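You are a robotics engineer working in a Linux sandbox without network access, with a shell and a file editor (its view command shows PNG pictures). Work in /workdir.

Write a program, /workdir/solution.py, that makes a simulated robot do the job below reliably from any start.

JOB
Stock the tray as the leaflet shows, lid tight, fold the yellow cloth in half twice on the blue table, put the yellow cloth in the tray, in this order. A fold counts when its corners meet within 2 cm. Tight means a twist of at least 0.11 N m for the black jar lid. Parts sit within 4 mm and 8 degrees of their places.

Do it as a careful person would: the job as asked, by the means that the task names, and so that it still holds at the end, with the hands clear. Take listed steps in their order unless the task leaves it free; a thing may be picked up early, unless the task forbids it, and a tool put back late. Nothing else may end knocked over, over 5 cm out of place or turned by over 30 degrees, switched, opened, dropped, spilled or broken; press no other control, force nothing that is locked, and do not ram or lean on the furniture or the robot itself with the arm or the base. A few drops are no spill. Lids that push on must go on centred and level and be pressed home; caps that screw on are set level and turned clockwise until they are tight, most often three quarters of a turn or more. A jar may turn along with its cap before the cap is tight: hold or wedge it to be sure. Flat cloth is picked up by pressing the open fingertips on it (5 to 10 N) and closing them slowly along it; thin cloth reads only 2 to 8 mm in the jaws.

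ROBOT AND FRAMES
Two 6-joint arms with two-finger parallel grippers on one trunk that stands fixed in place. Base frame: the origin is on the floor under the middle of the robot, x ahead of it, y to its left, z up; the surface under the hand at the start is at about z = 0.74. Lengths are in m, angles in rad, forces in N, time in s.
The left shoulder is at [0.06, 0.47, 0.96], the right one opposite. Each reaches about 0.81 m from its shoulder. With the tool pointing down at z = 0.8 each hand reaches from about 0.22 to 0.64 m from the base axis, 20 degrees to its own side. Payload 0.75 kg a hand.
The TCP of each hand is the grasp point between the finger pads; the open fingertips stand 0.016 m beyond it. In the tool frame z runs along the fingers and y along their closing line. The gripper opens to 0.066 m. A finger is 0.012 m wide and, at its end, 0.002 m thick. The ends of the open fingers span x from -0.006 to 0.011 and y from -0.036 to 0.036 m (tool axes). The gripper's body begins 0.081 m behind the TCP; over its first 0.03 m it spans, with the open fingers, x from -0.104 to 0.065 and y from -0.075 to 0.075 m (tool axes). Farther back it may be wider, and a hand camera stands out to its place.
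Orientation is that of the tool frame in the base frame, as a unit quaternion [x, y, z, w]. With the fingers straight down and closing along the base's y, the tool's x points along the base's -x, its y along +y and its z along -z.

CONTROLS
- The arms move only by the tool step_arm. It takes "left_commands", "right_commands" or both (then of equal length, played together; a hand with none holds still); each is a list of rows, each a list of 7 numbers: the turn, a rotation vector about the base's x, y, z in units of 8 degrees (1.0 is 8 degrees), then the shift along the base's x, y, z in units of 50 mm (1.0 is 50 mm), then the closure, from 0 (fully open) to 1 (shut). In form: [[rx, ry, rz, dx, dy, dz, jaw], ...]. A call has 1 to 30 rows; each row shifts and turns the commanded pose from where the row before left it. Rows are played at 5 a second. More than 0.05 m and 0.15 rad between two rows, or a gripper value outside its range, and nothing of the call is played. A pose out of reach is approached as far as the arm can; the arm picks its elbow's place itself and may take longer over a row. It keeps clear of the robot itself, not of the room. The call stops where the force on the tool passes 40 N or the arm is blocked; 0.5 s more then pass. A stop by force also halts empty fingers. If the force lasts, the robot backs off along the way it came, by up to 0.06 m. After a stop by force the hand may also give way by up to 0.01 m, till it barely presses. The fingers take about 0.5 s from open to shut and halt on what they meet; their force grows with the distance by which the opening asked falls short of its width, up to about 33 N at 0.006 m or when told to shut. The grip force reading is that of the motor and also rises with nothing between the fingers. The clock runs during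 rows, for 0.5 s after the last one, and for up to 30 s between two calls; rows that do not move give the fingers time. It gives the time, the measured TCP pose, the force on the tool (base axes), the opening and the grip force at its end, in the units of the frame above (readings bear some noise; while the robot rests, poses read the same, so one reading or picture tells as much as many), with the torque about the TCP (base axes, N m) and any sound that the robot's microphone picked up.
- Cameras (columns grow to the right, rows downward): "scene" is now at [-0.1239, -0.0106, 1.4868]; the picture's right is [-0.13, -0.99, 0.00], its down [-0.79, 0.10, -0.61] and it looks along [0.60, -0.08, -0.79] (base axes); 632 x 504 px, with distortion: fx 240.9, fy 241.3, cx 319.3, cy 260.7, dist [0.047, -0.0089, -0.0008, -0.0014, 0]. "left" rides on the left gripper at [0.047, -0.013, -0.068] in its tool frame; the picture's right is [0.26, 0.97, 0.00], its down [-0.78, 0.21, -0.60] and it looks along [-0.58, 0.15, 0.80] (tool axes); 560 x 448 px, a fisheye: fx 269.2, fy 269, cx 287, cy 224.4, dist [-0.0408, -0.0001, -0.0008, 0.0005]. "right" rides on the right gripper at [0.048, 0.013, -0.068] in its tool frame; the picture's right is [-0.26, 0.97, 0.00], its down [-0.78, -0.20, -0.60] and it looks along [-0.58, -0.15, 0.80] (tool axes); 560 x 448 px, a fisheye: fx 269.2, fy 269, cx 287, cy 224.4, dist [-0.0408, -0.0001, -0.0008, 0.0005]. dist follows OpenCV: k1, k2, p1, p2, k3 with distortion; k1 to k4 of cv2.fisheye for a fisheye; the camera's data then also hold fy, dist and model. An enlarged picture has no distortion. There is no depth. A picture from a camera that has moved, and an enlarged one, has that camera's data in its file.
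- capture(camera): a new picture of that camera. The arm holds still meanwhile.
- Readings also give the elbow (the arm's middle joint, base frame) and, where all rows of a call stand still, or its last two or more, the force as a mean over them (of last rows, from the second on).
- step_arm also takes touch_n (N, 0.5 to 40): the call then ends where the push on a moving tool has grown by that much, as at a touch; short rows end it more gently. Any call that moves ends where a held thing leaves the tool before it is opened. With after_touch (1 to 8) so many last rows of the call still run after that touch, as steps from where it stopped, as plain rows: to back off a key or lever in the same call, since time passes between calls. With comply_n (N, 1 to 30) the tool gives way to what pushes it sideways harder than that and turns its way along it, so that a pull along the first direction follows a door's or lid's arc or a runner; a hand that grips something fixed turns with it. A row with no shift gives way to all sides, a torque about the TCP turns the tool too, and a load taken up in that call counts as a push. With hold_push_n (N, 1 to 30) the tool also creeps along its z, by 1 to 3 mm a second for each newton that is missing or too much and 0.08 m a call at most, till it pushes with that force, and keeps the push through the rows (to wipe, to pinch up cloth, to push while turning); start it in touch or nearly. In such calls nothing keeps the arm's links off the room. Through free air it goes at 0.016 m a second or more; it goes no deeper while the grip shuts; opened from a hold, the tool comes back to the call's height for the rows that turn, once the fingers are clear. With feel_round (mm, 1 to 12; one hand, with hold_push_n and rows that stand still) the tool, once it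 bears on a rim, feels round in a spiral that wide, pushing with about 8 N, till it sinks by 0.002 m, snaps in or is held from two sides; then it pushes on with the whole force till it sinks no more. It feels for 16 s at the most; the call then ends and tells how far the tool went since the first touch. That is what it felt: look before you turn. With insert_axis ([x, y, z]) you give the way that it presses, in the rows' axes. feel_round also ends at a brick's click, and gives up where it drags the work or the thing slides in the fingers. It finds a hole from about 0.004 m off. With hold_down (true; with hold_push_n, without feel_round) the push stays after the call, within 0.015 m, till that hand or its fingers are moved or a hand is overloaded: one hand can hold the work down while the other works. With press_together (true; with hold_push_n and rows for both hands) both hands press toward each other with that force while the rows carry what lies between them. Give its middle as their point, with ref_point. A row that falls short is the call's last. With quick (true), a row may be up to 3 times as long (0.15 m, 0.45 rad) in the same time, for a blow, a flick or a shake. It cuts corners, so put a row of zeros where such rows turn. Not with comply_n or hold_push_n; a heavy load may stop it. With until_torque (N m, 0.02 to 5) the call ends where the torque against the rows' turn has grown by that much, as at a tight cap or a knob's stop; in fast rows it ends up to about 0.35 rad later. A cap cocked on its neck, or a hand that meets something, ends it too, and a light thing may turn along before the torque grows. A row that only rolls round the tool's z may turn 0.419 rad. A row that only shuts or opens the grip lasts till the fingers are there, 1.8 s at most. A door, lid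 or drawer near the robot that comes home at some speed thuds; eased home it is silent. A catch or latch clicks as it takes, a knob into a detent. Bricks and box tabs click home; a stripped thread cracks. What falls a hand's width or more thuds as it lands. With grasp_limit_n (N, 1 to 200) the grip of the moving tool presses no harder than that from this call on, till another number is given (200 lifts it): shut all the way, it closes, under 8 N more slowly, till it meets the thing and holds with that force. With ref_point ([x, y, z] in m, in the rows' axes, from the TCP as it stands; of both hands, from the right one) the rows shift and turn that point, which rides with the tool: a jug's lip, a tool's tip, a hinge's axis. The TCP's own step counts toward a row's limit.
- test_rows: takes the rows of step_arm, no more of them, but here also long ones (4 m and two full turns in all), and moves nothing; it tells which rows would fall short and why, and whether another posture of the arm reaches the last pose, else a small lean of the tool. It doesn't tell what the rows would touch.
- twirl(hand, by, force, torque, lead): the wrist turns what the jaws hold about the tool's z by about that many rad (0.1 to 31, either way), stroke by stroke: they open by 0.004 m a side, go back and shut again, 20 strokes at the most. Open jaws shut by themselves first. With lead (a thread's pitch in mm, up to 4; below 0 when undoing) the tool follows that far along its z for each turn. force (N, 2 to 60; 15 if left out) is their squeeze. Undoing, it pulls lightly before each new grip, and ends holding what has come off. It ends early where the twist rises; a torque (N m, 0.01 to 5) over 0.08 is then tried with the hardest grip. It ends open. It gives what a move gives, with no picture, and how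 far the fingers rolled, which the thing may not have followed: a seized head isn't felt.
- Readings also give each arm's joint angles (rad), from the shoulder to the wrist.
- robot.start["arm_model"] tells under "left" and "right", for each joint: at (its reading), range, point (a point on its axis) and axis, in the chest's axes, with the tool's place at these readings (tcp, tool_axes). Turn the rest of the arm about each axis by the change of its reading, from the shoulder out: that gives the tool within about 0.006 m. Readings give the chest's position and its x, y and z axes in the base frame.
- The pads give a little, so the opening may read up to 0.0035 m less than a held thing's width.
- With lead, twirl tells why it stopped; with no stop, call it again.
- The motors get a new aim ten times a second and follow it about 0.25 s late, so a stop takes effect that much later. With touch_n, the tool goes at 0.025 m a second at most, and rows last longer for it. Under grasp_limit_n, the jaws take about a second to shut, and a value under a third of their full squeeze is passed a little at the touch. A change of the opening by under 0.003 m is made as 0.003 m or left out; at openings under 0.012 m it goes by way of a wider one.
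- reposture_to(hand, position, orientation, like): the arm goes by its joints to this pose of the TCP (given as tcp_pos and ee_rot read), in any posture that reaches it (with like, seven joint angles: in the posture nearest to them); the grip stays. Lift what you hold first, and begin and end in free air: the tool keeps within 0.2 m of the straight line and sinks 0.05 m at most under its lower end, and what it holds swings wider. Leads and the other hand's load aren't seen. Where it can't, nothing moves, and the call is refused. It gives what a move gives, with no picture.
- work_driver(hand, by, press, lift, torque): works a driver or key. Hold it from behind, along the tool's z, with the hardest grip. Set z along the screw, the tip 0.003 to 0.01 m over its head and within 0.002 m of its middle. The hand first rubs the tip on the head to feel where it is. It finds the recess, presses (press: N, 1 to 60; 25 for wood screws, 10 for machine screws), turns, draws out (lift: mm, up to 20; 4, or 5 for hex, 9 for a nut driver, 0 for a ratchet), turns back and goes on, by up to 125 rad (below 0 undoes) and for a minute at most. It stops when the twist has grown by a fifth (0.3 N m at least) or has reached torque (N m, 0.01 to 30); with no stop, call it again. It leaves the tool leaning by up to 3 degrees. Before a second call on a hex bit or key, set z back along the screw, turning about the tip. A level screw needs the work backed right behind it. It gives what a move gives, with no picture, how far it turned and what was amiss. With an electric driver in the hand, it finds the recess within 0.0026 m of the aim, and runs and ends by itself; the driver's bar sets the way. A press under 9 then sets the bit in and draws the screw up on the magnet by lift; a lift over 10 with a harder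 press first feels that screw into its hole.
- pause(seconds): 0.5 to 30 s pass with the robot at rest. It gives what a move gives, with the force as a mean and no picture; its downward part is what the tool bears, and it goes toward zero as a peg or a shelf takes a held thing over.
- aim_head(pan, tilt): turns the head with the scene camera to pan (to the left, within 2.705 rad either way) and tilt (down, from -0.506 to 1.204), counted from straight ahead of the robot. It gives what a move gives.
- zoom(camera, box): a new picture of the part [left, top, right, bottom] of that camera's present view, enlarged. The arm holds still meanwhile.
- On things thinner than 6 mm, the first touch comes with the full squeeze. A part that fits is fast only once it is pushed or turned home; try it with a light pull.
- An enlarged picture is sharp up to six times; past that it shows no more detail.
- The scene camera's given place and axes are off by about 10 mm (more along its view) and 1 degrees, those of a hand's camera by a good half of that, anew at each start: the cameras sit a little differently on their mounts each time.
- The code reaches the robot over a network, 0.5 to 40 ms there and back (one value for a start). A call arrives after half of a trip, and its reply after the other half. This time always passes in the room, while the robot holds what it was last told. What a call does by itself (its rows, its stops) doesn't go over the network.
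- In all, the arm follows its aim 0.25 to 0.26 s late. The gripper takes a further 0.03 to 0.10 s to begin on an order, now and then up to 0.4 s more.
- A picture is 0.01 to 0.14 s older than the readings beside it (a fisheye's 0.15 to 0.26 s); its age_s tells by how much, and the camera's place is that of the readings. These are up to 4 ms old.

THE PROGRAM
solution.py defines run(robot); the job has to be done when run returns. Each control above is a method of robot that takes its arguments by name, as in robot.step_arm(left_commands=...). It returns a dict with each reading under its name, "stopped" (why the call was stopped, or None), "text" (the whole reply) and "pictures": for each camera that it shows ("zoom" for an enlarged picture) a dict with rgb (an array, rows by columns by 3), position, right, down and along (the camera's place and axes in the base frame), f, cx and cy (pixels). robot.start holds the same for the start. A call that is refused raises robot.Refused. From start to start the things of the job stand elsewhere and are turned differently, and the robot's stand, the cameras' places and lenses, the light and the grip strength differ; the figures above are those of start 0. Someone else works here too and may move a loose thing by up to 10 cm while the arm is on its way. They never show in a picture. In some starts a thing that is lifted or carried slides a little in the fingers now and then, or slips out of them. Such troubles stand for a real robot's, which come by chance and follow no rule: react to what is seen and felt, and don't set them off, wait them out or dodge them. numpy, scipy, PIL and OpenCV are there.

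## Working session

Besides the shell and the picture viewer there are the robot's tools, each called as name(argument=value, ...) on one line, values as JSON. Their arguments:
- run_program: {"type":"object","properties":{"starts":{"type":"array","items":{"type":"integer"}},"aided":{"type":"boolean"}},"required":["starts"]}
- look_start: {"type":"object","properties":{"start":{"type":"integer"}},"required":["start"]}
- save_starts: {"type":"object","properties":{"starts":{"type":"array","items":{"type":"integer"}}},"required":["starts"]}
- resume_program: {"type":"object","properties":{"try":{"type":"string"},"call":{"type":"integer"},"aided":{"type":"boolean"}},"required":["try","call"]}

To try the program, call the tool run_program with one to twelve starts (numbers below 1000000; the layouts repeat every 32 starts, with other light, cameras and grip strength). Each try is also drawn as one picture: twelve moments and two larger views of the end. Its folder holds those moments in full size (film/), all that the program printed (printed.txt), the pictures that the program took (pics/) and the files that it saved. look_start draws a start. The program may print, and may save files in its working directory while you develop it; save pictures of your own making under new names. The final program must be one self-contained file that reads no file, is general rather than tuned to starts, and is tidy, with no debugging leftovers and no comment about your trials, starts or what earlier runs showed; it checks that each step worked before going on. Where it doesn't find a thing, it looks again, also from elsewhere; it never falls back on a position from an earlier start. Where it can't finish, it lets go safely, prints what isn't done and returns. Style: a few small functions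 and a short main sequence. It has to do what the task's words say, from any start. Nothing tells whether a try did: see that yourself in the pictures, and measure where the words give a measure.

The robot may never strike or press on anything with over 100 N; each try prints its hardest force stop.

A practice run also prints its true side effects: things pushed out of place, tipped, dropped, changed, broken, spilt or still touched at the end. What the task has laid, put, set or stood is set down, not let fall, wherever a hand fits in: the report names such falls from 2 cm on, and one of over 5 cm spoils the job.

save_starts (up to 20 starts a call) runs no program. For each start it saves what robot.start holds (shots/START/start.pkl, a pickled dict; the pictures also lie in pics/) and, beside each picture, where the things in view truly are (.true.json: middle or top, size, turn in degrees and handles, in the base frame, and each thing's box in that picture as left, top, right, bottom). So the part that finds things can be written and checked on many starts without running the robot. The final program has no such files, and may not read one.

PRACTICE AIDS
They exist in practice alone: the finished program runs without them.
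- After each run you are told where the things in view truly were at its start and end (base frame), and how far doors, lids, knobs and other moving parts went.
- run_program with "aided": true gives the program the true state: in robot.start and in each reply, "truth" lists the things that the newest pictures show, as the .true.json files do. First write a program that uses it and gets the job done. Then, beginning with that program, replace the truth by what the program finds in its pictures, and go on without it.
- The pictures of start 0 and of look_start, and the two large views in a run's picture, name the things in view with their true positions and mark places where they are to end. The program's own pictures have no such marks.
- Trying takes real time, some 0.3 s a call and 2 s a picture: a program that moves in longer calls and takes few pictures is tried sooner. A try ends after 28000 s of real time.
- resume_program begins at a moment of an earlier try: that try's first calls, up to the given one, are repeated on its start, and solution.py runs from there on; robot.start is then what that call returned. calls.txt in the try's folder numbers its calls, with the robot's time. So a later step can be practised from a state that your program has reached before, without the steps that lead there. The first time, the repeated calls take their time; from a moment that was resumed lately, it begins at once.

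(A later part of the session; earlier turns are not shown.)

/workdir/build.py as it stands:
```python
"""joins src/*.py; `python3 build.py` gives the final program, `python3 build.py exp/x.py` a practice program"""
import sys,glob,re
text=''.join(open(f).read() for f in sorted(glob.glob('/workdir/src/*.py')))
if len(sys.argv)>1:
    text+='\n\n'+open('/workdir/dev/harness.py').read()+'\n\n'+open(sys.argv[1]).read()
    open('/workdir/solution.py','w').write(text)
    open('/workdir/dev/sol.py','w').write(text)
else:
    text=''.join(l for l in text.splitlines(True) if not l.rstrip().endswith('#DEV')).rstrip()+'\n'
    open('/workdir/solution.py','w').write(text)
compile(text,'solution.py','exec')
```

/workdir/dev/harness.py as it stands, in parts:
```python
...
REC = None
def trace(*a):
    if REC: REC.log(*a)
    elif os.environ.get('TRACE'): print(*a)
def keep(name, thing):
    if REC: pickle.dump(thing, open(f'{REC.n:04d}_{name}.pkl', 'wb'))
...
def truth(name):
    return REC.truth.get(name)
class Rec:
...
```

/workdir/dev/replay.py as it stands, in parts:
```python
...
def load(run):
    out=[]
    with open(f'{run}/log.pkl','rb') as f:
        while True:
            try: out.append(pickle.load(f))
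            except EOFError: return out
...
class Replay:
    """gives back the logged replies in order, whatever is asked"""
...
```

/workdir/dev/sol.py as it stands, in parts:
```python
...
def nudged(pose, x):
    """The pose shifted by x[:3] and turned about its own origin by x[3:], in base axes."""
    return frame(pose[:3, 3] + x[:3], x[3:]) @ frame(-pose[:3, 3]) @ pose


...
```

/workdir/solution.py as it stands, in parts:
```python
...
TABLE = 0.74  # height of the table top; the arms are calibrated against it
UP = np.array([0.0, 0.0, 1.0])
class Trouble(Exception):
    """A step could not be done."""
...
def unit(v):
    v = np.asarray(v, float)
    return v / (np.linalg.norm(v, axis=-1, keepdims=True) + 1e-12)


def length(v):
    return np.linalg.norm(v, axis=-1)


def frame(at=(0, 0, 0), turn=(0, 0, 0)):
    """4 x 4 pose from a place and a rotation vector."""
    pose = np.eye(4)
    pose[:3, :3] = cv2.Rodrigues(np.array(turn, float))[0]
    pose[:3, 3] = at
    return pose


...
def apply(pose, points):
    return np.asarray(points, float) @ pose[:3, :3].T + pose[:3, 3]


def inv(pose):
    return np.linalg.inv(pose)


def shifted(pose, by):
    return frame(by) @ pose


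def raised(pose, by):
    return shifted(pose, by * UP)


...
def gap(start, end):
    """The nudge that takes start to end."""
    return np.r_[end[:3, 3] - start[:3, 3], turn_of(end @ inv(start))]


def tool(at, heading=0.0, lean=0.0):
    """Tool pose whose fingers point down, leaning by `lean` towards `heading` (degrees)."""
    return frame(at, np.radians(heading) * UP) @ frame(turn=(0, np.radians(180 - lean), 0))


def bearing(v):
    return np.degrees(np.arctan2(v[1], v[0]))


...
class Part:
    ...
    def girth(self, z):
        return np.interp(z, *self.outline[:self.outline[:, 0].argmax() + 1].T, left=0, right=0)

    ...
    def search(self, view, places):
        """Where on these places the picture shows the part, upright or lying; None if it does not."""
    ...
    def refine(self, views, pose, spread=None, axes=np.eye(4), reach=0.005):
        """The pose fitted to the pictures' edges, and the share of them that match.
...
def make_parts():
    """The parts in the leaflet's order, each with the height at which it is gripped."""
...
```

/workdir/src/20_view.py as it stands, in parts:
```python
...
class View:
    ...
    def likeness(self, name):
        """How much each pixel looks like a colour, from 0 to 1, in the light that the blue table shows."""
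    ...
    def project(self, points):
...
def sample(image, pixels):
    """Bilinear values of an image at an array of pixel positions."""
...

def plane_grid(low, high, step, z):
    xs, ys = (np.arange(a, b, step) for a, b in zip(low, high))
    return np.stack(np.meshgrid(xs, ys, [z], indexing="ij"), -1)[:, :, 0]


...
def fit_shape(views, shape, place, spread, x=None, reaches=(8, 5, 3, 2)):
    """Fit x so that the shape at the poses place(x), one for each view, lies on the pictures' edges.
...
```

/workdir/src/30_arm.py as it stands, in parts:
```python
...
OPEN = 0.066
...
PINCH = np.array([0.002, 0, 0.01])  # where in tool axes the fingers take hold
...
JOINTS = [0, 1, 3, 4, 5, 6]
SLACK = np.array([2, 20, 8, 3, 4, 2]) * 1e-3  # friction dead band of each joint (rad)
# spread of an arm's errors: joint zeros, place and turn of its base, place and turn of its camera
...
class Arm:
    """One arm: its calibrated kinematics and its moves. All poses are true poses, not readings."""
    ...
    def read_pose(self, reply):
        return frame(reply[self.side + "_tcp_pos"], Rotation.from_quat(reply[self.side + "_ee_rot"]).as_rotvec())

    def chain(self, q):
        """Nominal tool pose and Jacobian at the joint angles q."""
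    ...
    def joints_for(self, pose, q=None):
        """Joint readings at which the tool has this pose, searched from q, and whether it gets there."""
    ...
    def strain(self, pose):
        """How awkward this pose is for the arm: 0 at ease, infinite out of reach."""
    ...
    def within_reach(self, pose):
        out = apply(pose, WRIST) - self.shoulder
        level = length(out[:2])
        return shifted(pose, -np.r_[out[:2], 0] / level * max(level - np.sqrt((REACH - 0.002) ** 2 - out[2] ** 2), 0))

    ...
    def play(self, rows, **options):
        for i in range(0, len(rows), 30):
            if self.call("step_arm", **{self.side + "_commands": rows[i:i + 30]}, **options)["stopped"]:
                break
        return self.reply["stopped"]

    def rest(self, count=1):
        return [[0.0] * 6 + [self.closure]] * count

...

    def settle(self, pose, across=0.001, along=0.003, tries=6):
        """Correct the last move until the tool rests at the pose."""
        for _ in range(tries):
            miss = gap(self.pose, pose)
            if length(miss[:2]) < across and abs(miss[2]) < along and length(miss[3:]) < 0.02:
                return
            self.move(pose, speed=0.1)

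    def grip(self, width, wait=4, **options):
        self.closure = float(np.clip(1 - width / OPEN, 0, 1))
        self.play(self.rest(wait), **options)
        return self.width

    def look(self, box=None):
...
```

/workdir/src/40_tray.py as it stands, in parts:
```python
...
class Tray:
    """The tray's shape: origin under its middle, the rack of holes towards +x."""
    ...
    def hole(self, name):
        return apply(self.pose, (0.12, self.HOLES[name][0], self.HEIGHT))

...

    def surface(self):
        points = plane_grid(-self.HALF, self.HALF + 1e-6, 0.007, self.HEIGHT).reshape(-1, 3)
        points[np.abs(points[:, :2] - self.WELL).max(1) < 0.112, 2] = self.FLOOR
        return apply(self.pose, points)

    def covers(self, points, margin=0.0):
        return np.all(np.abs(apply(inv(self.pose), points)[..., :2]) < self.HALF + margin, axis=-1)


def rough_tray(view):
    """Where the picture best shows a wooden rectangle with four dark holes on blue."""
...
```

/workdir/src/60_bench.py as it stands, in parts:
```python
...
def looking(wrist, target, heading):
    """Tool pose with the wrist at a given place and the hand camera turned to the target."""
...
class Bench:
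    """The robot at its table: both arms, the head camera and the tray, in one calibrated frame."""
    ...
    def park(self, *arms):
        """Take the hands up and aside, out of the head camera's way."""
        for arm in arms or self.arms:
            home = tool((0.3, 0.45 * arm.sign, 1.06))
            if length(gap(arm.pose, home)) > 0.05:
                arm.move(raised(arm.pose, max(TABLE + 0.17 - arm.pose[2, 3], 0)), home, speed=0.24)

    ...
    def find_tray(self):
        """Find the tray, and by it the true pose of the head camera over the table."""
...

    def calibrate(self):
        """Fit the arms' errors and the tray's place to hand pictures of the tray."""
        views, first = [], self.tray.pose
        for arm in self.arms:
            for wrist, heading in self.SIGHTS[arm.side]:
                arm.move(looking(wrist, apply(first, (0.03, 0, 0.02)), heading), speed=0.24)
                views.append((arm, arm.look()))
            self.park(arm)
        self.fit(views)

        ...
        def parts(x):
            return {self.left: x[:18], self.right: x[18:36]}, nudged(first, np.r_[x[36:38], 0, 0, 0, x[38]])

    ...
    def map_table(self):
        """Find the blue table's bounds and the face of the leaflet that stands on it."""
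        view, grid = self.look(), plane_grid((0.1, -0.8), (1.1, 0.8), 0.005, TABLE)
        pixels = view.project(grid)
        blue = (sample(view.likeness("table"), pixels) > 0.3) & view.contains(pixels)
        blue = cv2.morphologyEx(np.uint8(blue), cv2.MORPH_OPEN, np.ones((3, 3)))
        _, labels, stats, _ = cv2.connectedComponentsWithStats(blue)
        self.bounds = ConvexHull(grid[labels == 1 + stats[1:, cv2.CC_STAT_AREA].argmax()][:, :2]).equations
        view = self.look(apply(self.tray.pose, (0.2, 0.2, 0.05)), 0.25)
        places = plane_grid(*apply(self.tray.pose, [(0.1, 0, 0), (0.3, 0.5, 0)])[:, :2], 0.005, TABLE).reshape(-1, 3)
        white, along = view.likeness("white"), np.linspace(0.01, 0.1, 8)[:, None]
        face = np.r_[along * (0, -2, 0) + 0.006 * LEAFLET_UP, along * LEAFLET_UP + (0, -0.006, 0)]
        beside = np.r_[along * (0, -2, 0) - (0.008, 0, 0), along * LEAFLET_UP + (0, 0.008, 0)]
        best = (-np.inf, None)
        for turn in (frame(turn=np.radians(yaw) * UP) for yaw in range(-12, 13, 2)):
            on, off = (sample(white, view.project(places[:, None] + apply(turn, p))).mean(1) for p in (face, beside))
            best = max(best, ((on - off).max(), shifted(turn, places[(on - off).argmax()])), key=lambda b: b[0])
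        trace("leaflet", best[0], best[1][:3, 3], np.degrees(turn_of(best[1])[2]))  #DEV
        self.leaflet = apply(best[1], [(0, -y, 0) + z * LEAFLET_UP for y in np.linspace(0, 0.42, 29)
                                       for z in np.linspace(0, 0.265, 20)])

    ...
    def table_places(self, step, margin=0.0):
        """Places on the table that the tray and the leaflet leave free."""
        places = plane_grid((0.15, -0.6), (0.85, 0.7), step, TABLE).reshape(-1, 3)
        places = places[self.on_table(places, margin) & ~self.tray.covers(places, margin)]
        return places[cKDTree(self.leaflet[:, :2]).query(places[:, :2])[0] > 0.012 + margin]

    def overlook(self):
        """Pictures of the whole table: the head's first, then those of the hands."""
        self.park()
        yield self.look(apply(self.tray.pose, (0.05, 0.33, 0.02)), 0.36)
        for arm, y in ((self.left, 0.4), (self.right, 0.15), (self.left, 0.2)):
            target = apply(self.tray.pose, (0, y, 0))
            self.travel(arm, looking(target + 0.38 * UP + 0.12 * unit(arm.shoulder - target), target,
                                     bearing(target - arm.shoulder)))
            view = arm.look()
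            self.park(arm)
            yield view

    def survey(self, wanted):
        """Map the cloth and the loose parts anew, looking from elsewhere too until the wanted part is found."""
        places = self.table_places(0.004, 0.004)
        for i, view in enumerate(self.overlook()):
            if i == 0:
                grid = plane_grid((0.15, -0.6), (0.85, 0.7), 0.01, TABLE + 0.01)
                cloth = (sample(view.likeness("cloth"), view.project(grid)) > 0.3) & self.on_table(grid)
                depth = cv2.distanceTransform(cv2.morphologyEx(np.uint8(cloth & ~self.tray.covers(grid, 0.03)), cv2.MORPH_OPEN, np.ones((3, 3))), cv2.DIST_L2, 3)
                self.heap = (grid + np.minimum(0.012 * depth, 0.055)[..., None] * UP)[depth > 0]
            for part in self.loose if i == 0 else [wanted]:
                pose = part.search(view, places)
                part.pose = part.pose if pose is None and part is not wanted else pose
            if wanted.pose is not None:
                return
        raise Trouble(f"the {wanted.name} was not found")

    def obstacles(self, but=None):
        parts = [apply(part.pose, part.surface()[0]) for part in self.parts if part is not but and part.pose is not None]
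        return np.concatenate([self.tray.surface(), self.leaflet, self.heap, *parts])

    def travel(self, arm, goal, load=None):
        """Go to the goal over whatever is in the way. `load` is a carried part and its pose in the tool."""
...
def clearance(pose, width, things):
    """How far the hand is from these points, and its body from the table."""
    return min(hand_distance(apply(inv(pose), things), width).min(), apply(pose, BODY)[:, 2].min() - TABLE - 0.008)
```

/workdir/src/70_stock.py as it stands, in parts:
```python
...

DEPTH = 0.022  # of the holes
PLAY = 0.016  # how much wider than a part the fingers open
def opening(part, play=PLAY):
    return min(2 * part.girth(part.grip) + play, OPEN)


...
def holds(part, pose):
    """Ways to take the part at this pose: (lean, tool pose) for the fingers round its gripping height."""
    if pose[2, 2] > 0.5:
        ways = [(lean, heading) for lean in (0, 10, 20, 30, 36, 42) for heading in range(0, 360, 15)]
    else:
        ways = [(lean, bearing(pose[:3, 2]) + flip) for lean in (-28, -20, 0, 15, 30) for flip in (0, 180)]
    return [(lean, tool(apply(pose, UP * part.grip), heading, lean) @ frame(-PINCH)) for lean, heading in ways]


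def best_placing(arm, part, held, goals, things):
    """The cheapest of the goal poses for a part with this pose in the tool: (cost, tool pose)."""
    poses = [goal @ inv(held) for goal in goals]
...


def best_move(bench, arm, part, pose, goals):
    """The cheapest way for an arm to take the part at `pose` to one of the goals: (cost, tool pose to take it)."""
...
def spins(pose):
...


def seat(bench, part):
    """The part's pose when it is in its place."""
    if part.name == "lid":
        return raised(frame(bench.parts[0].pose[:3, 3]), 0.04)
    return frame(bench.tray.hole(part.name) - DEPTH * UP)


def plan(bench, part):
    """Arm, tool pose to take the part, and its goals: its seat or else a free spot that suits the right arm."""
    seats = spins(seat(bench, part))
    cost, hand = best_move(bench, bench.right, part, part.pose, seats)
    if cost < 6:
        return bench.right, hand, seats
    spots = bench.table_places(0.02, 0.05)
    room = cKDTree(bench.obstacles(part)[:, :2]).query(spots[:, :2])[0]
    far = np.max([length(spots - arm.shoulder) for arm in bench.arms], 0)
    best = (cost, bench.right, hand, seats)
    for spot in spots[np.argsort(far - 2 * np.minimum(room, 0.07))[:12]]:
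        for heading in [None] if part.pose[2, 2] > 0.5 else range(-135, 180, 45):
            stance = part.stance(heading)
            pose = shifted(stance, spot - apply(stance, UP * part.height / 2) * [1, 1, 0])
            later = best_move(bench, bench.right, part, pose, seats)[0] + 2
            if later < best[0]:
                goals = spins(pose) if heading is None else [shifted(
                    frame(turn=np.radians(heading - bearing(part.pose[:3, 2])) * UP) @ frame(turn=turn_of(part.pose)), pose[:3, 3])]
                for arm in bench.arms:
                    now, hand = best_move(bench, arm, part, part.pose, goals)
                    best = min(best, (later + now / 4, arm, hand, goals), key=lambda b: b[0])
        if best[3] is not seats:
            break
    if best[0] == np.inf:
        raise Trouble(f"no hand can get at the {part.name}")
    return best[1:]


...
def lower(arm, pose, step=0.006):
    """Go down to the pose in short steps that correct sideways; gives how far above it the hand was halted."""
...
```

View /tmp/m.png

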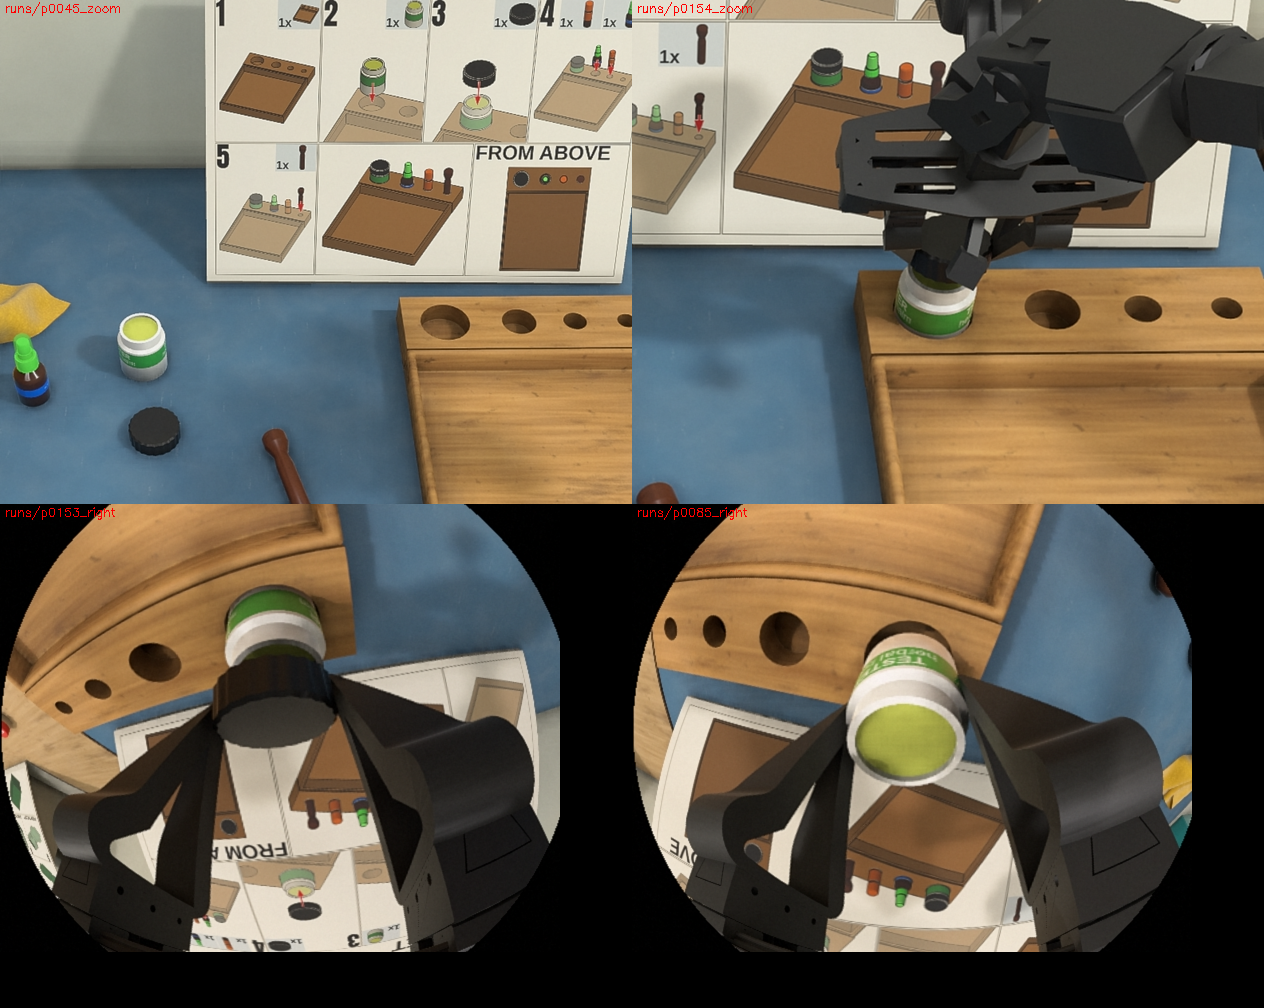

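```bash
cd /workdir && cat > dev/fric2.py <<'E'
import sys; sys.path.insert(0,'/workdir/dev')
from replay import *
def offsets(run):
    log=load(run); rb=Replay(run); out=[]
    for side in ('left','right'):
        a=Arm(rb,side); cmd=None; last=log[0][3]; prevq=a.q; 
        cmd=a.read_pose(last); qc=a.q
        for n,name,kw,r in log[1:]:
            if name!='step_arm' or side+'_commands' not in kw: continue
            rows=np.array(kw[side+'_commands']); qs=[qc]
            for row in rows:
                cmd=nudged(cmd,np.r_[row[3:6]*0.05,row[:3]*np.radians(8)]); qs.append(a.joints_for(cmd,qs[-1])[0])
            a.reply=r
            if r['stopped']: cmd=a.read_pose(r); qc=a.q; prevq=a.q; continue
            qc=qs[-1]; qm=a.joints_for(a.read_pose(r),a.q)[0]
            out.append((side,n,qc-qm,qs[-1]-qs[-2],qs[-1]-qs[0],qm-prevq,qm,len(rows),a.force,a.width,rows[-1,6])); prevq=qm
    return out
if __name__=='__main__':
    for run in sys.argv[1:]:
        for o in offsets(run):
            if o[0]=='right': print(o[1],o[7],np.round(o[2]*1e3).astype(int),'last',np.round(o[3]*1e3).astype(int),'moved',np.round(o[5]*1e3).astype(int),'q',np.round(o[6][1:3],2),o[8])
E
python3 dev/fric2.py runs/011_start34 | head -90
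```

```text
2 10 [ 14  -8  20 -10 -15   8] last [-196  -21    9    3   12 -195] moved [-1002  -755   805    12   -65  -991] q [-0.39  1.95] [6.1 0.4 3.2]
25 4 [ 17  21  13 -32 -36  37] last [  89   50  128   12 -283    5] moved [ 329  -81  565  109 -963    0] q [-0.47  2.51] [1.1 0.5 3.5]
26 1 [ 17  21   7 -39 -28  44] last [0 0 0 0 0 0] moved [ 0  0  5  8 -8 -8] q [-0.47  2.52] [2.  0.8 3. ]
28 5 [  3  32 -26  -2  16  14] last [  61  159 -148  -13  144   78] moved [ 668  705 -454 -928  435 1463] q [0.23 2.06] [-2.2 -4.8  1. ]
29 1 [  4  29 -22  -5  13  18] last [0 0 0 0 0 0] moved [-1  2 -5  3  3 -4] q [0.23 2.06] [-2.3 -5.6  1.9]
31 10 [  8   2  10 -27   0  32] last [   1   -5    9  -19    3 -131] moved [    1     1   -11   -91   119 -1242] q [0.24 2.05] [ 3.8  6.5 -3.9]
32 1 [  8   2  10 -28   0  32] last [0 0 0 0 0 0] moved [0 0 0 0 0 0] q [0.24 2.05] [ 3.   5.7 -2.7]
34 12 [  4  -6  17 -12 -35   4] last [ -27   70 -116   26   87  -81] moved [ -486   483  -881   583   433 -1261] q [0.72 1.17] [-9.5 -6.5  0.7]
35 1 [  4  -8  20 -14 -34   5] last [0 0 0 0 0 0] moved [-1  2 -3  2 -1 -1] q [0.72 1.16] [-9.7 -7.3 -0.5]
37 20 [ -4 -21   2   9  -8   2] last [  4 -12  12  -2 -17 146] moved [   6  -22 -133  207   65 2687] q [0.7  1.03] [14.3  8.3 -0.8]
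38 1 [ -4 -19  -1   9  -6   2] last [0 0 0 0 0 0] moved [ 0 -2  3  0 -2  0] q [0.7  1.03] [14.5  9.5 -0.1]
40 13 [ 4 14 -4 -3  5 -9] last [ -33   13    3   42   22 -101] moved [ -446  -223   537   626  -366 -1333] q [0.47 1.57] [0.1 0.5 1.8]
41 1 [ 3 13 -2 -3  3 -8] last [0 0 0 0 0 0] moved [ 1  1 -1  0  2 -1] q [0.48 1.57] [0.1 0.9 1.7]
43 7 [ 10 -12  23 -22 -14   6] last [ -15 -137   34  -80   59  -78] moved [ -56 -871  384 -522  272 -292] q [-0.4   1.95] [5.2 0.5 2.3]
46 2 [ 17   5  22 -24 -22  17] last [ 19  28   7 -50 -22  10] moved [ 13  11   9 -48 -14  -1] q [-0.38  1.96] [1.  0.4 4. ]
73 20 [ 10   7   9 -22 -29  16] last [   0   71   39   -1 -110    3] moved [ 974 1113 -692   -4 -424 -331] q [0.73 1.27] [-0.1 -0.2  3.4]
74 1 [ 10   6   8 -21 -24  17] last [0 0 0 0 0 0] moved [ 0  1  2 -1 -4 -1] q [0.73 1.27] [-0.4  1.   3.5]
76 2 [ 13  10   4 -23 -22  20] last [  0  29   7   0 -36   1] moved [  0  37  29  11 -75   0] q [0.77 1.3 ] [1.  1.9 2.5]
77 1 [ 13  13  -6 -27 -12  21] last [  3  17   0  -7 -15   1] moved [  3  13  10  -4 -24   0] q [0.78 1.31] [0.8 1.7 2.6]
78 1 [ 13  13  -6 -27 -11  22] last [0 0 0 0 0 0] moved [ 0  0  1  0 -1  0] q [0.78 1.31] [0.7 0.6 4. ]
80 5 [ 12  12  -6 -22 -12  18] last [0 0 0 0 0 0] moved [ 2  1  0 -4  1  4] q [0.78 1.31] [-1.8 -4.7  2.7]
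81 1 [ 11 -28  -6 -21 -17  18] last [  0 -42 -11   0  29  -1] moved [  0  -2 -11  -2  34  -1] q [0.78 1.3 ] [ 0.9  2.1 -6.8]
82 11 [  9  -5   8 -17 -20  12] last [0 0 0 0 0 0] moved [-565  173 -546  -10  343  223] q [0.95 0.75] [-15.4  -8.   -1.3]
83 2 [  5   4   3 -16 -14   6] last [ -6  10  17   6 -23  -7] moved [ -9  10  50  15 -58  -9] q [0.96 0.8 ] [0.8 0.8 2.6]
84 1 [  5   5   2 -16 -13   6] last [0 0 0 0 0 0] moved [ 0  0  1  0 -1  0] q [0.96 0.81] [1.5 1.4 2.8]
87 13 [  4  -9  18 -18 -34   8] last [  0   0   2   1  -3 -61] moved [  -3   13   19    8  -18 -796] q [0.97 0.82] [3.2 3.2 1.9]
88 1 [  8 -36  26 -21 -43  14] last [  4 -24 -10 -15  -3  10] moved [  1   3 -18 -11   7   5] q [0.98 0.81] [-4.4 -1.  -3.5]
89 1 [  6 -36  22 -17 -32  12] last [ 2 -7 23  0 -9  3] moved [  3  -7  27  -4 -20   5] q [0.97 0.83] [ 3.8  1.1 -4.3]
90 1 [  3 -36  24 -16 -42  10] last [ -4   0 -20   7  15  -4] moved [  0   1 -21   6  25  -2] q [0.97 0.81] [-2.2 -2.1 -3.8]
91 1 [  4 -38  45 -19 -58  13] last [ -2  -1  18  -5 -18   0] moved [-3  1 -3 -1 -2 -3] q [0.97 0.81] [ 8.3  3.7 -0.5]
92 1 [  8 -38  38 -19 -51  18] last [  4  -1  12   0 -12   6] moved [  0  -1  19   0 -19   1] q [0.97 0.83] [13.7  7.1 -1.7]
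93 1 [  6 -10  27 -18 -42  16] last [  2  28   4   0 -11   3] moved [  3   0  16  -2 -20   4] q [0.97 0.85] [2.6 1.2 2.8]
94 1 [  3  -6  13 -17 -38  10] last [ -4  16 -18   4   0  -4] moved [ 0 12 -5  4 -4  2] q [0.98 0.84] [-7.7 -4.   1.7]
95 1 [  3  -6  10 -22 -36   7] last [-1 12 -2 -5 -7 -4] moved [-1 11  1 -1 -8 -1] q [0.99 0.84] [-12.6  -7.    1.8]
96 1 [  4  -3  22 -24 -41  13] last [  0  10   9  -2 -12  -3] moved [-1  7 -3  1 -8 -8] q [1.   0.84] [-5.7 -2.5  6.7]
97 1 [  6   5  28 -23 -50  18] last [  3   8   5  -3 -10   8] moved [ 1  1 -1 -4  0  2] q [1.   0.84] [-7.8 -3.6 11.8]
98 4 [  6  -7  27 -21 -43  14] last [0 0 0 0 0 0] moved [-1 12  1 -1 -7  4] q [1.01 0.84] [1.1 2.1 3.6]
99 2 [  6 -44  19 -20 -34  10] last [  0 -14  -7   0  21  -1] moved [  1 -13 -10  -2  35   3] q [1.   0.83] [ 2.5  2.1 -5.3]
100 2 [  5 -45  20 -18 -34  10] last [  0 -20 -46   0  66  -2] moved [  0 -46 -79  -1 125  -3] q [0.95 0.75] [ 3.   2.1 -5.3]
102 17 [  5 -13  29 -15 -19  16] last [-43 -52  16  -1  37  28] moved [ -351 -1320  1118   -36   187   949] q [-0.37  1.87] [6.2 0.6 3.1]
104 22 [  5  17 -37 -23   0  24] last [  0 110 -68  -8 -41  10] moved [ 829 1412 -940 -104 -951  149] q [1.05 0.93] [ -8.  -10.4   4.4]
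105 1 [  4  14 -30 -18   0  16] last [0 0 0 0 0 0] moved [ 1  3 -6 -5  0  8] q [1.05 0.92] [ -7.4 -10.8   3.3]
107 1 [  0  13 -26 -25  -6  19] last [ -6  38 -35  14 -28 -19] moved [ -2  38 -40  21 -22 -22] q [1.09 0.88] [ -7.7 -12.    4.4]
108 1 [  3  -8 -11 -38  -7  36] last [ -3 -21  14 -13  -7   7] moved [ -5   0   0   0  -6 -10] q [1.09 0.88] [ 1.7  2.9 -1.2]
109 1 [  6  -9  -9 -29   1  27] last [  5  -2   7 -10   0  14] moved [  2   0   5 -19  -8  23] q [1.09 0.89] [ 7.2 11.8 -1.3]
110 1 [  7  -9 -10 -20  10  20] last [  1  -1   2  13  11 -11] moved [ 0 -1  2  3  2 -3] q [1.09 0.89] [ 5.7  7.4 -2.2]
111 1 [ 11  -6 -14 -27  12  37] last [ 1  0 -1  6  6 -5] moved [ -2  -3   4  14   4 -22] q [1.08 0.89] [ 3.4  3.9 -0.9]
112 1 [ 14  17 -24 -39   8  50] last [  3  23 -12 -11   2  19] moved [ 0  0 -3  1  6  6] q [1.08 0.89] [-1.9 -5.2  5.4]
113 1 [ 14  17 -24 -39   8  50] last [0 0 0 0 0 0] moved [0 0 0 0 0 0] q [1.08 0.89] [-2.4 -4.3  6.5]
115 5 [ 18  15 -19 -37   4  43] last [0 0 0 0 0 0] moved [-4  2 -4 -2  4  6] q [1.09 0.88] [-2.4 -4.4  5.6]
116 1 [  8 -21 -16 -27   4  27] last [  0 -44  14   6  18  -7] moved [ 9 -8 11 -4 18 10] q [1.08 0.9 ] [ 9.9 14.6 -6.3]
117 12 [  8 -16 -11 -28   7  28] last [0 0 0 0 0 0] moved [-374 -456  534 -317   12  607] q [0.62 1.43] [11.1  7.6 -2.6]
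118 2 [  3  13 -10 -22   2  21] last [ -5  16  15  -7 -29  12] moved [ -6  21  31 -18 -53  32] q [0.64 1.46] [-3.5 -2.9  2.1]
119 1 [  4  13 -11 -27   4  25] last [0 0 0 0 0 0] moved [-1  0  1  4 -2 -3] q [0.64 1.46] [-3.5 -3.   2.7]
122 17 [  4   5  -3  -7 -28   5] last [-11  12 -20  28  37 -83] moved [ -212    41   -29   989    47 -1936] q [0.68 1.43] [-9.4 -3.7  3. ]
123 1 [  9 -17  10 -13 -41   9] last [  5 -21  10 -20 -15  17] moved [  1   0  -3 -14  -2  13] q [0.68 1.43] [ 3.5  0.3 -2.3]
124 1 [ 11 -18  15 -14 -49  12] last [ 3 -1  5 -3 -9  2] moved [ 1  0  0 -2 -1 -1] q [0.68 1.43] [ 4.1  0.8 -1.2]
125 1 [  8 -19  20 -10 -50  10] last [ 2 -1  5 -1 -8  3] moved [ 6  0  0 -5 -7  5] q [0.68 1.43] [ 8.   3.1 -1.5]
126 1 [  2 -21  14  -6 -37   4] last [-6 -2  5  7 -1 -5] moved [  0   0  11   3 -14   1] q [0.68 1.44] [ 5.9  2.8 -2.9]
127 1 [  1 -21   4   0 -33  -2] last [ -4  -1 -14   2  17  -4] moved [-3 -1 -3 -5 13  3] q [0.68 1.44] [-2.  -0.4 -3.9]
128 1 [  3   3   9  -3 -41   2] last [ -1  32   3  18 -20 -21] moved [ -2   8  -3  21 -12 -25] q [0.69 1.43] [-2.3 -0.2  2.1]
129 1 [  7 -28   5 -12 -29   7] last [  4 -43  -3 -31  31  36] moved [ -1 -11   1 -22  19  31] q [0.68 1.44] [ 3.2  2.3 -6.2]
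130 1 [  6 -28   6  -6 -31   3] last [0 0 0 0 0 0] moved [ 1  0 -2 -5  3  3] q [0.68 1.43] [ 3.4  0.7 -6.1]
133 17 [  5  16 -24 -23   9  21] last [ 10  12 -23 -27  39  79] moved [ 214    3  -23 -949   18 1872] q [0.68 1.41] [-7.5 -5.5  1.4]
134 1 [  1  14 -12 -16   3  16] last [-14   0  24  37 -50 -13] moved [-10   2  11  29 -43  -8] q [0.68 1.42] [1.6 1.  2.5]
135 1 [  0  -7 -11 -21   4  22] last [ -2 -22   5   6  -3  -6] moved [ -1   0   4  11  -4 -12] q [0.68 1.43] [ 7.2  4.7 -2.4]
136 1 [  1  -9 -14 -25   9  26] last [-1 -1  0 -7  6  7] moved [-1  1  3 -3  1  3] q [0.68 1.43] [ 1.6  0.8 -3.2]
137 1 [  2  -9 -24 -21   8  18] last [  0  -2 -11  -2   1   2] moved [-1 -2 -1 -5  1 11] q [0.68 1.43] [-1.4 -0.6 -3.9]
138 1 [  4 -10 -20 -21   7  17] last [  3   0  -1   7  -1 -10] moved [ 1  0 -4  7  0 -9] q [0.68 1.42] [-1.1  0.  -3.6]
139 1 [  5  15  -8 -32   2  31] last [  0  27  17 -14 -17  12] moved [ -1   2   4  -3 -12  -2] q [0.68 1.43] [0.4 1.1 3.3]
140 1 [  5 -17 -23 -20  12  24] last [  1 -37 -13  13  31 -12] moved [ 1 -5  3  0 21 -6] q [0.68 1.43] [ 2.1  1.2 -6. ]
141 1 [  5 -15 -20 -22   9  22] last [0 0 0 0 0 0] moved [ 1 -2 -4  1  3  2] q [0.68 1.43] [ 2.2  1.3 -6.1]
144 2 [  1  15 -25 -22  11  24] last [ -8  13 -33  50  35 -47] moved [ -14   14  -58  106   66 -100] q [0.69 1.37] [-9.2 -6.7  1.4]
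145 1 [  1  17 -30 -14  16  12] last [-2 11 -6 -4  3  3] moved [ -2   9  -1 -12  -1  15] q [0.7  1.37] [-9.  -6.3  1.5]
146 1 [  2  11 -23 -11  11   8] last [  0   3  -5  14   4 -15] moved [ -1   8 -12  11   9 -12] q [0.71 1.35] [-9.1 -5.7  1.3]
147 1 [  2 -14  -7 -19   2  20] last [  1 -26  16   0  -9  -1] moved [  0   0   0   8   1 -13] q [0.71 1.35] [ 9.5  5.2 -4.1]
148 1 [  3 -20  -3 -27  -2  29] last [  1  -6   7 -11  -5  13] moved [ 0  0  4 -4 -1  5] q [0.71 1.36] [ 9.7  6.5 -3.7]
149 1 [  4 -19  -7 -25   1  22] last [ 1 -5  4 -4 -4  7] moved [ 0 -6  8 -6 -6 13] q [0.7  1.37] [10.7  7.3 -3.4]
150 1 [  5  10 -11 -26   4  22] last [  1  30   3  -3 -13   1] moved [  0   1   6  -2 -16   1] q [0.7  1.37] [-3.7 -2.2  1.9]
151 1 [  6 -19 -17 -18   2  16] last [  1 -34 -23  15  40 -19] moved [  0  -5 -17   6  41 -13] q [0.7  1.36] [ 1.2  1.  -5.1]
152 1 [  5 -18 -17 -18   1  17] last [0 0 0 0 0 0] moved [ 0 -1  0  0  1 -1] q [0.7  1.36] [ 1.4  1.4 -5.4]
155 9 [  5 -22   4 -31 -20  30] last [ -11    0    2   58   -3 -109] moved [ -92  -34   80  423 -150 -881] q [0.66 1.44] [10.3  5.3 -4.2]
156 1 [  8 -22   2 -40 -17  33] last [  9  -2  11 -58 -13  46] moved [  5  -3  13 -49 -16  43] q [0.66 1.45] [12.1  5.2 -4.2]
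157 1 [  8   8   1 -43 -20  36] last [  1  30   4  -3 -13  -4] moved [  1   0   4   0 -10  -7] q [0.66 1.45] [ 0.7 -0.1  3.7]
158 4 [  8   7  -3 -42 -10  36] last [0 0 0 0 0 0] moved [  0   1   5  -1 -10   1] q [0.66 1.46] [1.8 0.9 3. ]
159 2 [  6 -21 -14 -33  -5  30] last [  0 -17  -7  -1  24   1] moved [  1 -27  -9 -10  45  10] q [0.64 1.45] [ 0.8  0.6 -6.3]
160 2 [  7 -23  -9 -30  -8  24] last [  0 -32 -33  -1  65   2] moved [  0 -67 -64  -6 131   9] q [0.57 1.38] [ 2.5  0.7 -5.1]
161 10 [  5  -5  19 -16 -11   3] last [-82 -77   7  -5 118 -27] moved [-367 -958  513  -56  850  182] q [-0.39  1.9 ] [5.8 0.4 2.7]
```

```bash
cd /workdir && python3 - <<'E'
import re
p='src/30_arm.py'; s=open(p).read()
a=s.index('    def settle('); b=s.index('    def grip(')
s=s[:a]+'''    def lower(self, pose):
        """Go down to the pose in shrinking steps that correct sideways; gives whether nothing halted the hand."""
        stalls = 0
        while (height := self.pose[2, 3] - pose[2, 3]) > 0.0012 and stalls < 3:
            down = min(height, max(height / 2, 0.004), 0.015)
            stopped = self.move(raised(pose, height - down), speed=0.08)
            stalls = 3 if stopped else (stalls + 1) * (self.pose[2, 3] - pose[2, 3] > height - 0.3 * down)
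        return height < 0.004

    def downward(self):
        """True down, in the axes of the rows."""
        step = gap(self.chain(self.q)[0], self.chain(self.joints_for(raised(self.pose, -0.005), self.q)[0])[0])
        return unit(step[:3]).tolist()

    def press(self, force, rows=None, **options):
        """Bear down with this force, at rest or through the rows."""
        stopped = self.play(rows or self.rest(5), hold_push_n=force, insert_axis=self.downward(), **options)
        trace("press", self.side, np.round(self.pose[:3, 3], 4), self.force, self.reply[self.side + "_ft_torque"], self.width, stopped or "", self.reply["text"].split("head pan")[-1][20:])  #DEV
        return stopped

'''+s[b:]
s=s.replace("SLACK = np.array([2, 20, 8, 3, 4, 2])","SLACK = np.array([2, 24, 8, 3, 4, 2])")
open(p,'w').write(s)

p='src/60_bench.py'; s=open(p).read()
s=s.replace('''    def calibrate(self):''','''    def track_tray(self):
        """Follow the tray if it has been moved; gives the picture of it."""
        for attempt in range(2):
            start = rough_tray(self.look()) if attempt else self.tray.pose
            view = self.look(start[:3, 3], 0.19)
            x, share = fit_shape([view], self.tray, lambda x: [nudged(start, np.r_[x[:2], 0, 0, 0, x[2]])],
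                                 [0.02, 0.02, 0.05], reaches=(12, 8, 5, 3, 2))
            move = nudged(start, np.r_[x[:2], 0, 0, 0, x[2]]) @ inv(self.tray.pose)
            trace("tray", share, np.round(x * 1000, 1))  #DEV
            if share[0] > 0.45:
                if length(apply(move, self.tray.hole("stick")) - self.tray.hole("stick")) > 0.002:
                    for thing in [self.tray] + [part for part in self.parts if part not in self.loose]:
                        thing.pose = move @ thing.pose
                break
        return view

    def calibrate(self):''')
a=s.index('    def overlook('); b=s.index('    def obstacles(')
s=s[:a]+'''    def overlook(self):
        """Pictures of the table and the tray, the head's first, each with the places to search in it."""
        self.park()
        tray_view = self.track_tray()
        on_table, on_tray = self.table_places(0.004, 0.004), self.tray.surface(0.004)
        yield self.look(apply(self.tray.pose, (0.05, 0.33, 0.02)), 0.36), on_table
        yield tray_view, on_tray[on_tray[:, 2] < TABLE + 0.01]
        yield tray_view, on_tray[on_tray[:, 2] > TABLE + 0.01]
        for arm, y in ((self.left, 0.4), (self.right, 0.15), (self.left, 0.2)):
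            target = apply(self.tray.pose, (0, y, 0))
            self.travel(arm, looking(target + 0.38 * UP + 0.12 * unit(arm.shoulder - target), target,
                                     bearing(target - arm.shoulder)))
            view = arm.look()
            self.park(arm)
            yield view, on_table

    def survey(self, wanted):
        """Map the cloth and the loose parts anew, looking from elsewhere too until the wanted part is found."""
        for i, (view, places) in enumerate(self.overlook()):
            if i == 0:
                grid = plane_grid((0.15, -0.6), (0.85, 0.7), 0.01, TABLE + 0.01)
                cloth = (sample(view.likeness("cloth"), view.project(grid)) > 0.3) & self.on_table(grid)
                depth = cv2.distanceTransform(largest(cloth & ~self.tray.covers(grid, 0.03)), cv2.DIST_L2, 3)
                self.heap = (grid + np.minimum(0.012 * depth, 0.055)[..., None] * UP)[depth > 0]
            for part in self.loose if i == 0 else [wanted]:
                pose = part.search(view, places)
                part.pose = part.pose if pose is None and part is not wanted else pose
            if wanted.pose is not None:
                return
        raise Trouble(f"the {wanted.name} was not found")

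'''+s[b:]
s=s.replace('''        blue = cv2.morphologyEx(np.uint8(blue), cv2.MORPH_OPEN, np.ones((3, 3)))
        _, labels, stats, _ = cv2.connectedComponentsWithStats(blue)
        self.bounds = ConvexHull(grid[labels == 1 + stats[1:, cv2.CC_STAT_AREA].argmax()][:, :2]).equations
''','''        self.bounds = ConvexHull(grid[largest(blue) > 0][:, :2]).equations
''')
open(p,'w').write(s)

p='src/20_view.py'; s=open(p).read()
s=s.replace('''def plane_grid(''','''def largest(mask):
    """The largest patch of a mask, without specks and threads."""
    count, labels, stats, _ = cv2.connectedComponentsWithStats(cv2.morphologyEx(np.uint8(mask), cv2.MORPH_OPEN, np.ones((3, 3))))
    return np.uint8(labels == 1 + stats[1:, cv2.CC_STAT_AREA].argmax() if count > 1 else labels)


def plane_grid(''')
open(p,'w').write(s)

p='src/40_tray.py'; s=open(p).read()
s=s.replace('''    def surface(self):
        points = plane_grid(-self.HALF, self.HALF + 1e-6, 0.007, self.HEIGHT)''','''    def surface(self, step=0.007):
        points = plane_grid(-self.HALF, self.HALF + 1e-6, step, self.HEIGHT)''')
open(p,'w').write(s)

p='src/70_stock.py'; s=open(p).read()
s=s.replace("DEPTH = 0.022  # of the holes","DEPTH = 0.02  # of the holes\nLID_RESTS = 0.047  # how high on the jar the loose lid rests")
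s=s.replace("(-28, -20, 0, 15, 30)","(-40, -35, -28, -20, 0, 15, 30, 50)")
s=s.replace('''    if part.name == "lid":
        return raised(frame(bench.parts[0].pose[:3, 3]), 0.04)
''','''    if part.name == "lid":
        return frame(bench.tray.hole("jar") + (LID_RESTS - DEPTH) * UP)
''')
a=s.index('def plan(')
s=s[:a]+'''def resting(part, spot, heading=None):
    stance = part.stance(heading)
    return shifted(stance, spot - apply(stance, UP * part.height / 2) * [1, 1, 0])


def plan(bench, part):
    """Arm, tool pose to take the part, and where to set it down on the way; None if it can go to its seat."""
    right, seats = bench.right, spins(seat(bench, part))
    cost, hand = best_move(bench, right, part, part.pose, seats)
    best = (cost, right, hand, None)
    spots = bench.table_places(0.02, 0.05)
    room = cKDTree(bench.obstacles(part)[:, :2]).query(spots[:, :2])[0]
    far = np.max([length(spots - arm.shoulder) for arm in bench.arms], 0)
    for tried, spot in enumerate(spots[np.argsort(far - 2 * np.minimum(room, 0.07))[:12]]):
        if best[0] < 6 + 2 * tried:
            break
        upright = resting(part, spot)
        stops = [(best_move(bench, right, part, upright, seats)[0] + 2, upright)]
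        for heading in range(-135, 181, 45) if part.pose[2, 2] < 0.5 else ():
            pose = resting(part, spot, heading)
            stops.append((2 + min(best_move(bench, right, part, pose, seats)[0],
                                  best_move(bench, right, part, pose, spins(upright))[0] / 4 + stops[0][0]), pose))
        for later, pose in sorted(stops, key=lambda stop: stop[0]):
            for arm in bench.arms if later < best[0] else ():
                now, hand = best_move(bench, arm, part, part.pose, spins(pose))
                best = min(best, (later + now / 4, arm, hand, pose), key=lambda b: b[0])
    trace("cost", cost, best[0])  #DEV
    if best[0] == np.inf:
        raise Trouble(f"no hand can get at the {part.name}")
    return best[1:]


def take(bench, arm, part, hand):
    """Grip the part, checking by the hand's camera that it is still there; gives its pose in the tool."""
    held = inv(hand) @ part.pose
    top = apply(part.pose, part.surface()[0])[:, 2].max()
    arm.closure = 1 - opening(part) / OPEN
    bench.travel(arm, arm.within_reach(raised(hand, top + 0.04 - hand[2, 3])))
    for height in (0.012, 0):
        pose, share = part.refine([arm.look()], part.pose, reach=0.008)
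        trace("take", part.name, round(share, 2), np.round(gap(part.pose, pose)[:3] * 1000, 1), np.round(gap(pose @ inv(held), arm.pose) * 1000, 1))  #DEV
        if share < 0.5 or not arm.lower(raised(pose @ inv(held), height)):
            break
        part.pose = pose
    else:
        held = inv(arm.pose) @ part.pose
        held[1, 3] -= apply(held, UP * part.grip)[1]
        if abs(arm.grip(0, 5) - 2 * part.girth(part.grip) + 0.001) < 0.004:
            return held
    let_go(arm, part)
    return None


def let_go(arm, part):
    arm.grip(opening(part, 0.01))
    arm.move(raised(arm.pose, 0.02), speed=0.08)
    arm.move(arm.within_reach(raised(arm.pose, 0.05)))


def sight_held(bench, arm, part, held):
    """The part's pose in the tool as the hand's and the head's cameras show it now."""
    hand = arm.pose
    views = [arm.look(), bench.look(apply(hand @ held, UP * part.height / 2), 0.05)]
    views[1].hand, views[1].width = hand, arm.width
    pose, share = part.refine(views, hand @ held, [0.004, 0.001, 0.004, 0.015, 0.15, 0.015], hand)
    trace("held", part.name, round(share, 2), np.round(gap(held, inv(hand) @ pose) * ([1e3] * 3 + [57] * 3), 1))  #DEV
    keep("held", (part.name, pose, [(v.pose, v.hand) for v in views], bench.tray.pose))  #DEV
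    return inv(hand) @ pose if share > 0.35 else held


def put(bench, arm, part, held, stop):
    """Carry the part to the stop, or without one to its seat, and lower it there; gives whether it got there."""
    goal = seat(bench, part) if stop is None else stop
    rim = 0 if stop is not None else 0.004 if part.name == "lid" else DEPTH
    hand = best_placing(arm, part, held, spins(goal), bench.obstacles(part))[1]
    arm.move(raised(arm.pose, 0.02), speed=0.1)
    bench.travel(arm, arm.within_reach(raised(hand, rim + 0.035)), (part, held))
    for _ in range(4):
        arm.lower(raised(hand, rim + 0.014))
        if arm.width < part.girth(part.grip):
            return False
        held = sight_held(bench, arm, part, held)
        hand = min((pose @ inv(held) for pose in spins(goal)), key=lambda pose: length(gap(hand, pose)))
        arm.lower(raised(hand, rim + 0.002))
        arm.press(4, **({"feel_round": 4} if rim else {}))
        part.pose = arm.pose @ held
        trace("put", part.name, np.round(gap(hand, arm.pose) * 1000, 1))  #DEV
        if part.pose[2, 3] - goal[2, 3] < max(rim / 2, 0.003):
            return True
        arm.move(raised(hand, rim + 0.025), speed=0.1)
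    return False


def stock(bench, part):
    """Bring a part to its place, by way of a free spot if the right hand cannot take it there at once."""
    for _ in range(9):
        bench.survey(part)
        arm, hand, stop = plan(bench, part)
        trace("plan", part.name, arm.side, hand[:3, 3], np.round(hand[:3, 2], 2), None if stop is None else (stop[:3, 3], stop[:3, 2]))  #DEV
        held = take(bench, arm, part, hand)
        if held is None:
            continue
        done = put(bench, arm, part, held, stop)
        let_go(arm, part)
        if done and stop is None:
            part.pose = seat(bench, part)
            bench.loose.remove(part)
            return
    raise Trouble(f"the {part.name} could not be brought to its place")


def stroke(bench, arm, lid):
    """Tool poses of the longest clockwise turn that the hand can give the lid, leaning as little as it can."""
    things, best = bench.obstacles(lid), []
    for lean in (0, 8, 16, 24, 32):
        poses = []
        for heading in range(170, -180, -10):
            pose = tool(apply(lid.pose, UP * lid.grip), heading, lean) @ frame(-PINCH * [0, 0, 1])
            fits = arm.strain(pose) < np.inf and clearance(pose, OPEN, things) > 0.002
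            poses = poses + [pose] if fits else []
            best = max(best, poses, key=len)
        if len(best) > 9:
            break
    return best[max(len(best) // 2 - 9, 0):][:19]


'''
open(p,'w').write(s)

p='dev/harness.py'; s=open(p).read()
s+='''
def checkpoint(b, name):
    import copy
    robot = b.robot; b.robot = None
    for a in b.arms: a.robot = None; a.reply = {k: v for k, v in a.reply.items() if k != 'pictures'}
    head = b.head; b.head = dict(head, rgb=np.zeros(np.shape(head['rgb']), np.uint8))
    import zlib
    plain = lambda o: dict(o.__dict__)
    state = dict(plain(b), arms=None, left=plain(b.left), right=plain(b.right), tray=b.tray.pose, parts=[p.pose for p in b.parts], loose=[p.name for p in b.loose], truth=REC.truth)
    open(f'{REC.n:04d}_{name}.state', 'wb').write(zlib.compress(pickle.dumps(state)))
    b.robot = robot; b.head = head
    for a in b.arms: a.robot = robot
def restore(robot, blob):
    import zlib, base64
    state = pickle.loads(zlib.decompress(base64.b64decode(blob) if isinstance(blob, str) else blob))
    b = Bench.__new__(Bench); b.__dict__.update(state); b.robot = robot
    if REC: REC.truth = {**state['truth'], **REC.truth}
    for side in ('left', 'right'):
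        a = Arm.__new__(Arm); a.__dict__.update(state[side]); a.robot = robot; setattr(b, side, a)
    b.arms = (b.left, b.right); b.tray = Tray(state['tray']); b.parts = make_parts()
    for p, pose in zip(b.parts, state['parts']): p.pose = pose
    b.loose = [p for p in b.parts if p.name in state['loose']]
    return b
def report(*names):
    for n in names or ('white tester jar','black jar lid','tester spray','orange roll-on','massage stick','wooden tray'):
        t=truth(n)
        if t: trace('truth',{k:v for k,v in t.items() if k not in('box','size','foot_top_z')})
'''
open(p,'w').write(s)

p='build.py'; s=open(p).read()
s=s.replace("    open('/workdir/solution.py','w').write(text)\n    open('/workdir/dev","    if len(sys.argv)>2:\n        import base64\n        text+='\\nSTATE=%r\\n'%base64.b64encode(open(sys.argv[2],'rb').read()).decode()\n    open('/workdir/solution.py','w').write(text)\n    open('/workdir/dev")
open(p,'w').write(s)
E
cat > exp/stock.py <<'E'
def screw_test(b):
    arm,lid=b.right,b.parts[1]
    poses=stroke(b,arm,lid); trace('stroke',len(poses),poses[0][:3,2],poses[-1][:3,2])
    arm.closure=1-opening(lid)/OPEN
    b.travel(arm,raised(poses[0],0.035))
    for k in range(int(60/len(poses))+1):
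        arm.lower(poses[0]); arm.grip(0,4)
        arm.press(5 if k==0 else 15)
        for i in range(1,len(poses),3):
            dz=arm.pose[2,3]-poses[0][2,3]
            arm.press(5 if k==0 else 15,arm.rows([raised(p,dz) for p in poses[i:i+3]],speed=0.2)[0])
        b.look(b.tray.hole('jar'),0.05); report('white tester jar','black jar lid')
        arm.grip(opening(lid))
        arm.move(*[raised(p,0.012) for p in poses[::-1]],speed=0.24)
    let_go(arm,lid)
def run(robot):
    robot=Rec(robot); b=Bench(robot)
    b.park(); b.find_tray(); b.calibrate(); b.map_table()
    checkpoint(b,'cal')
    try:
        for p in b.parts:
            stock(b,p); checkpoint(b,p.name)
            if p.name=='lid': screw_test(b)
    except Trouble as e: print(e)
    b.park(); b.look(b.tray.hole('spray'),0.12); report(); checkpoint(b,'end')
E
python3 build.py exp/stock.py
```

```text
(no output)
```

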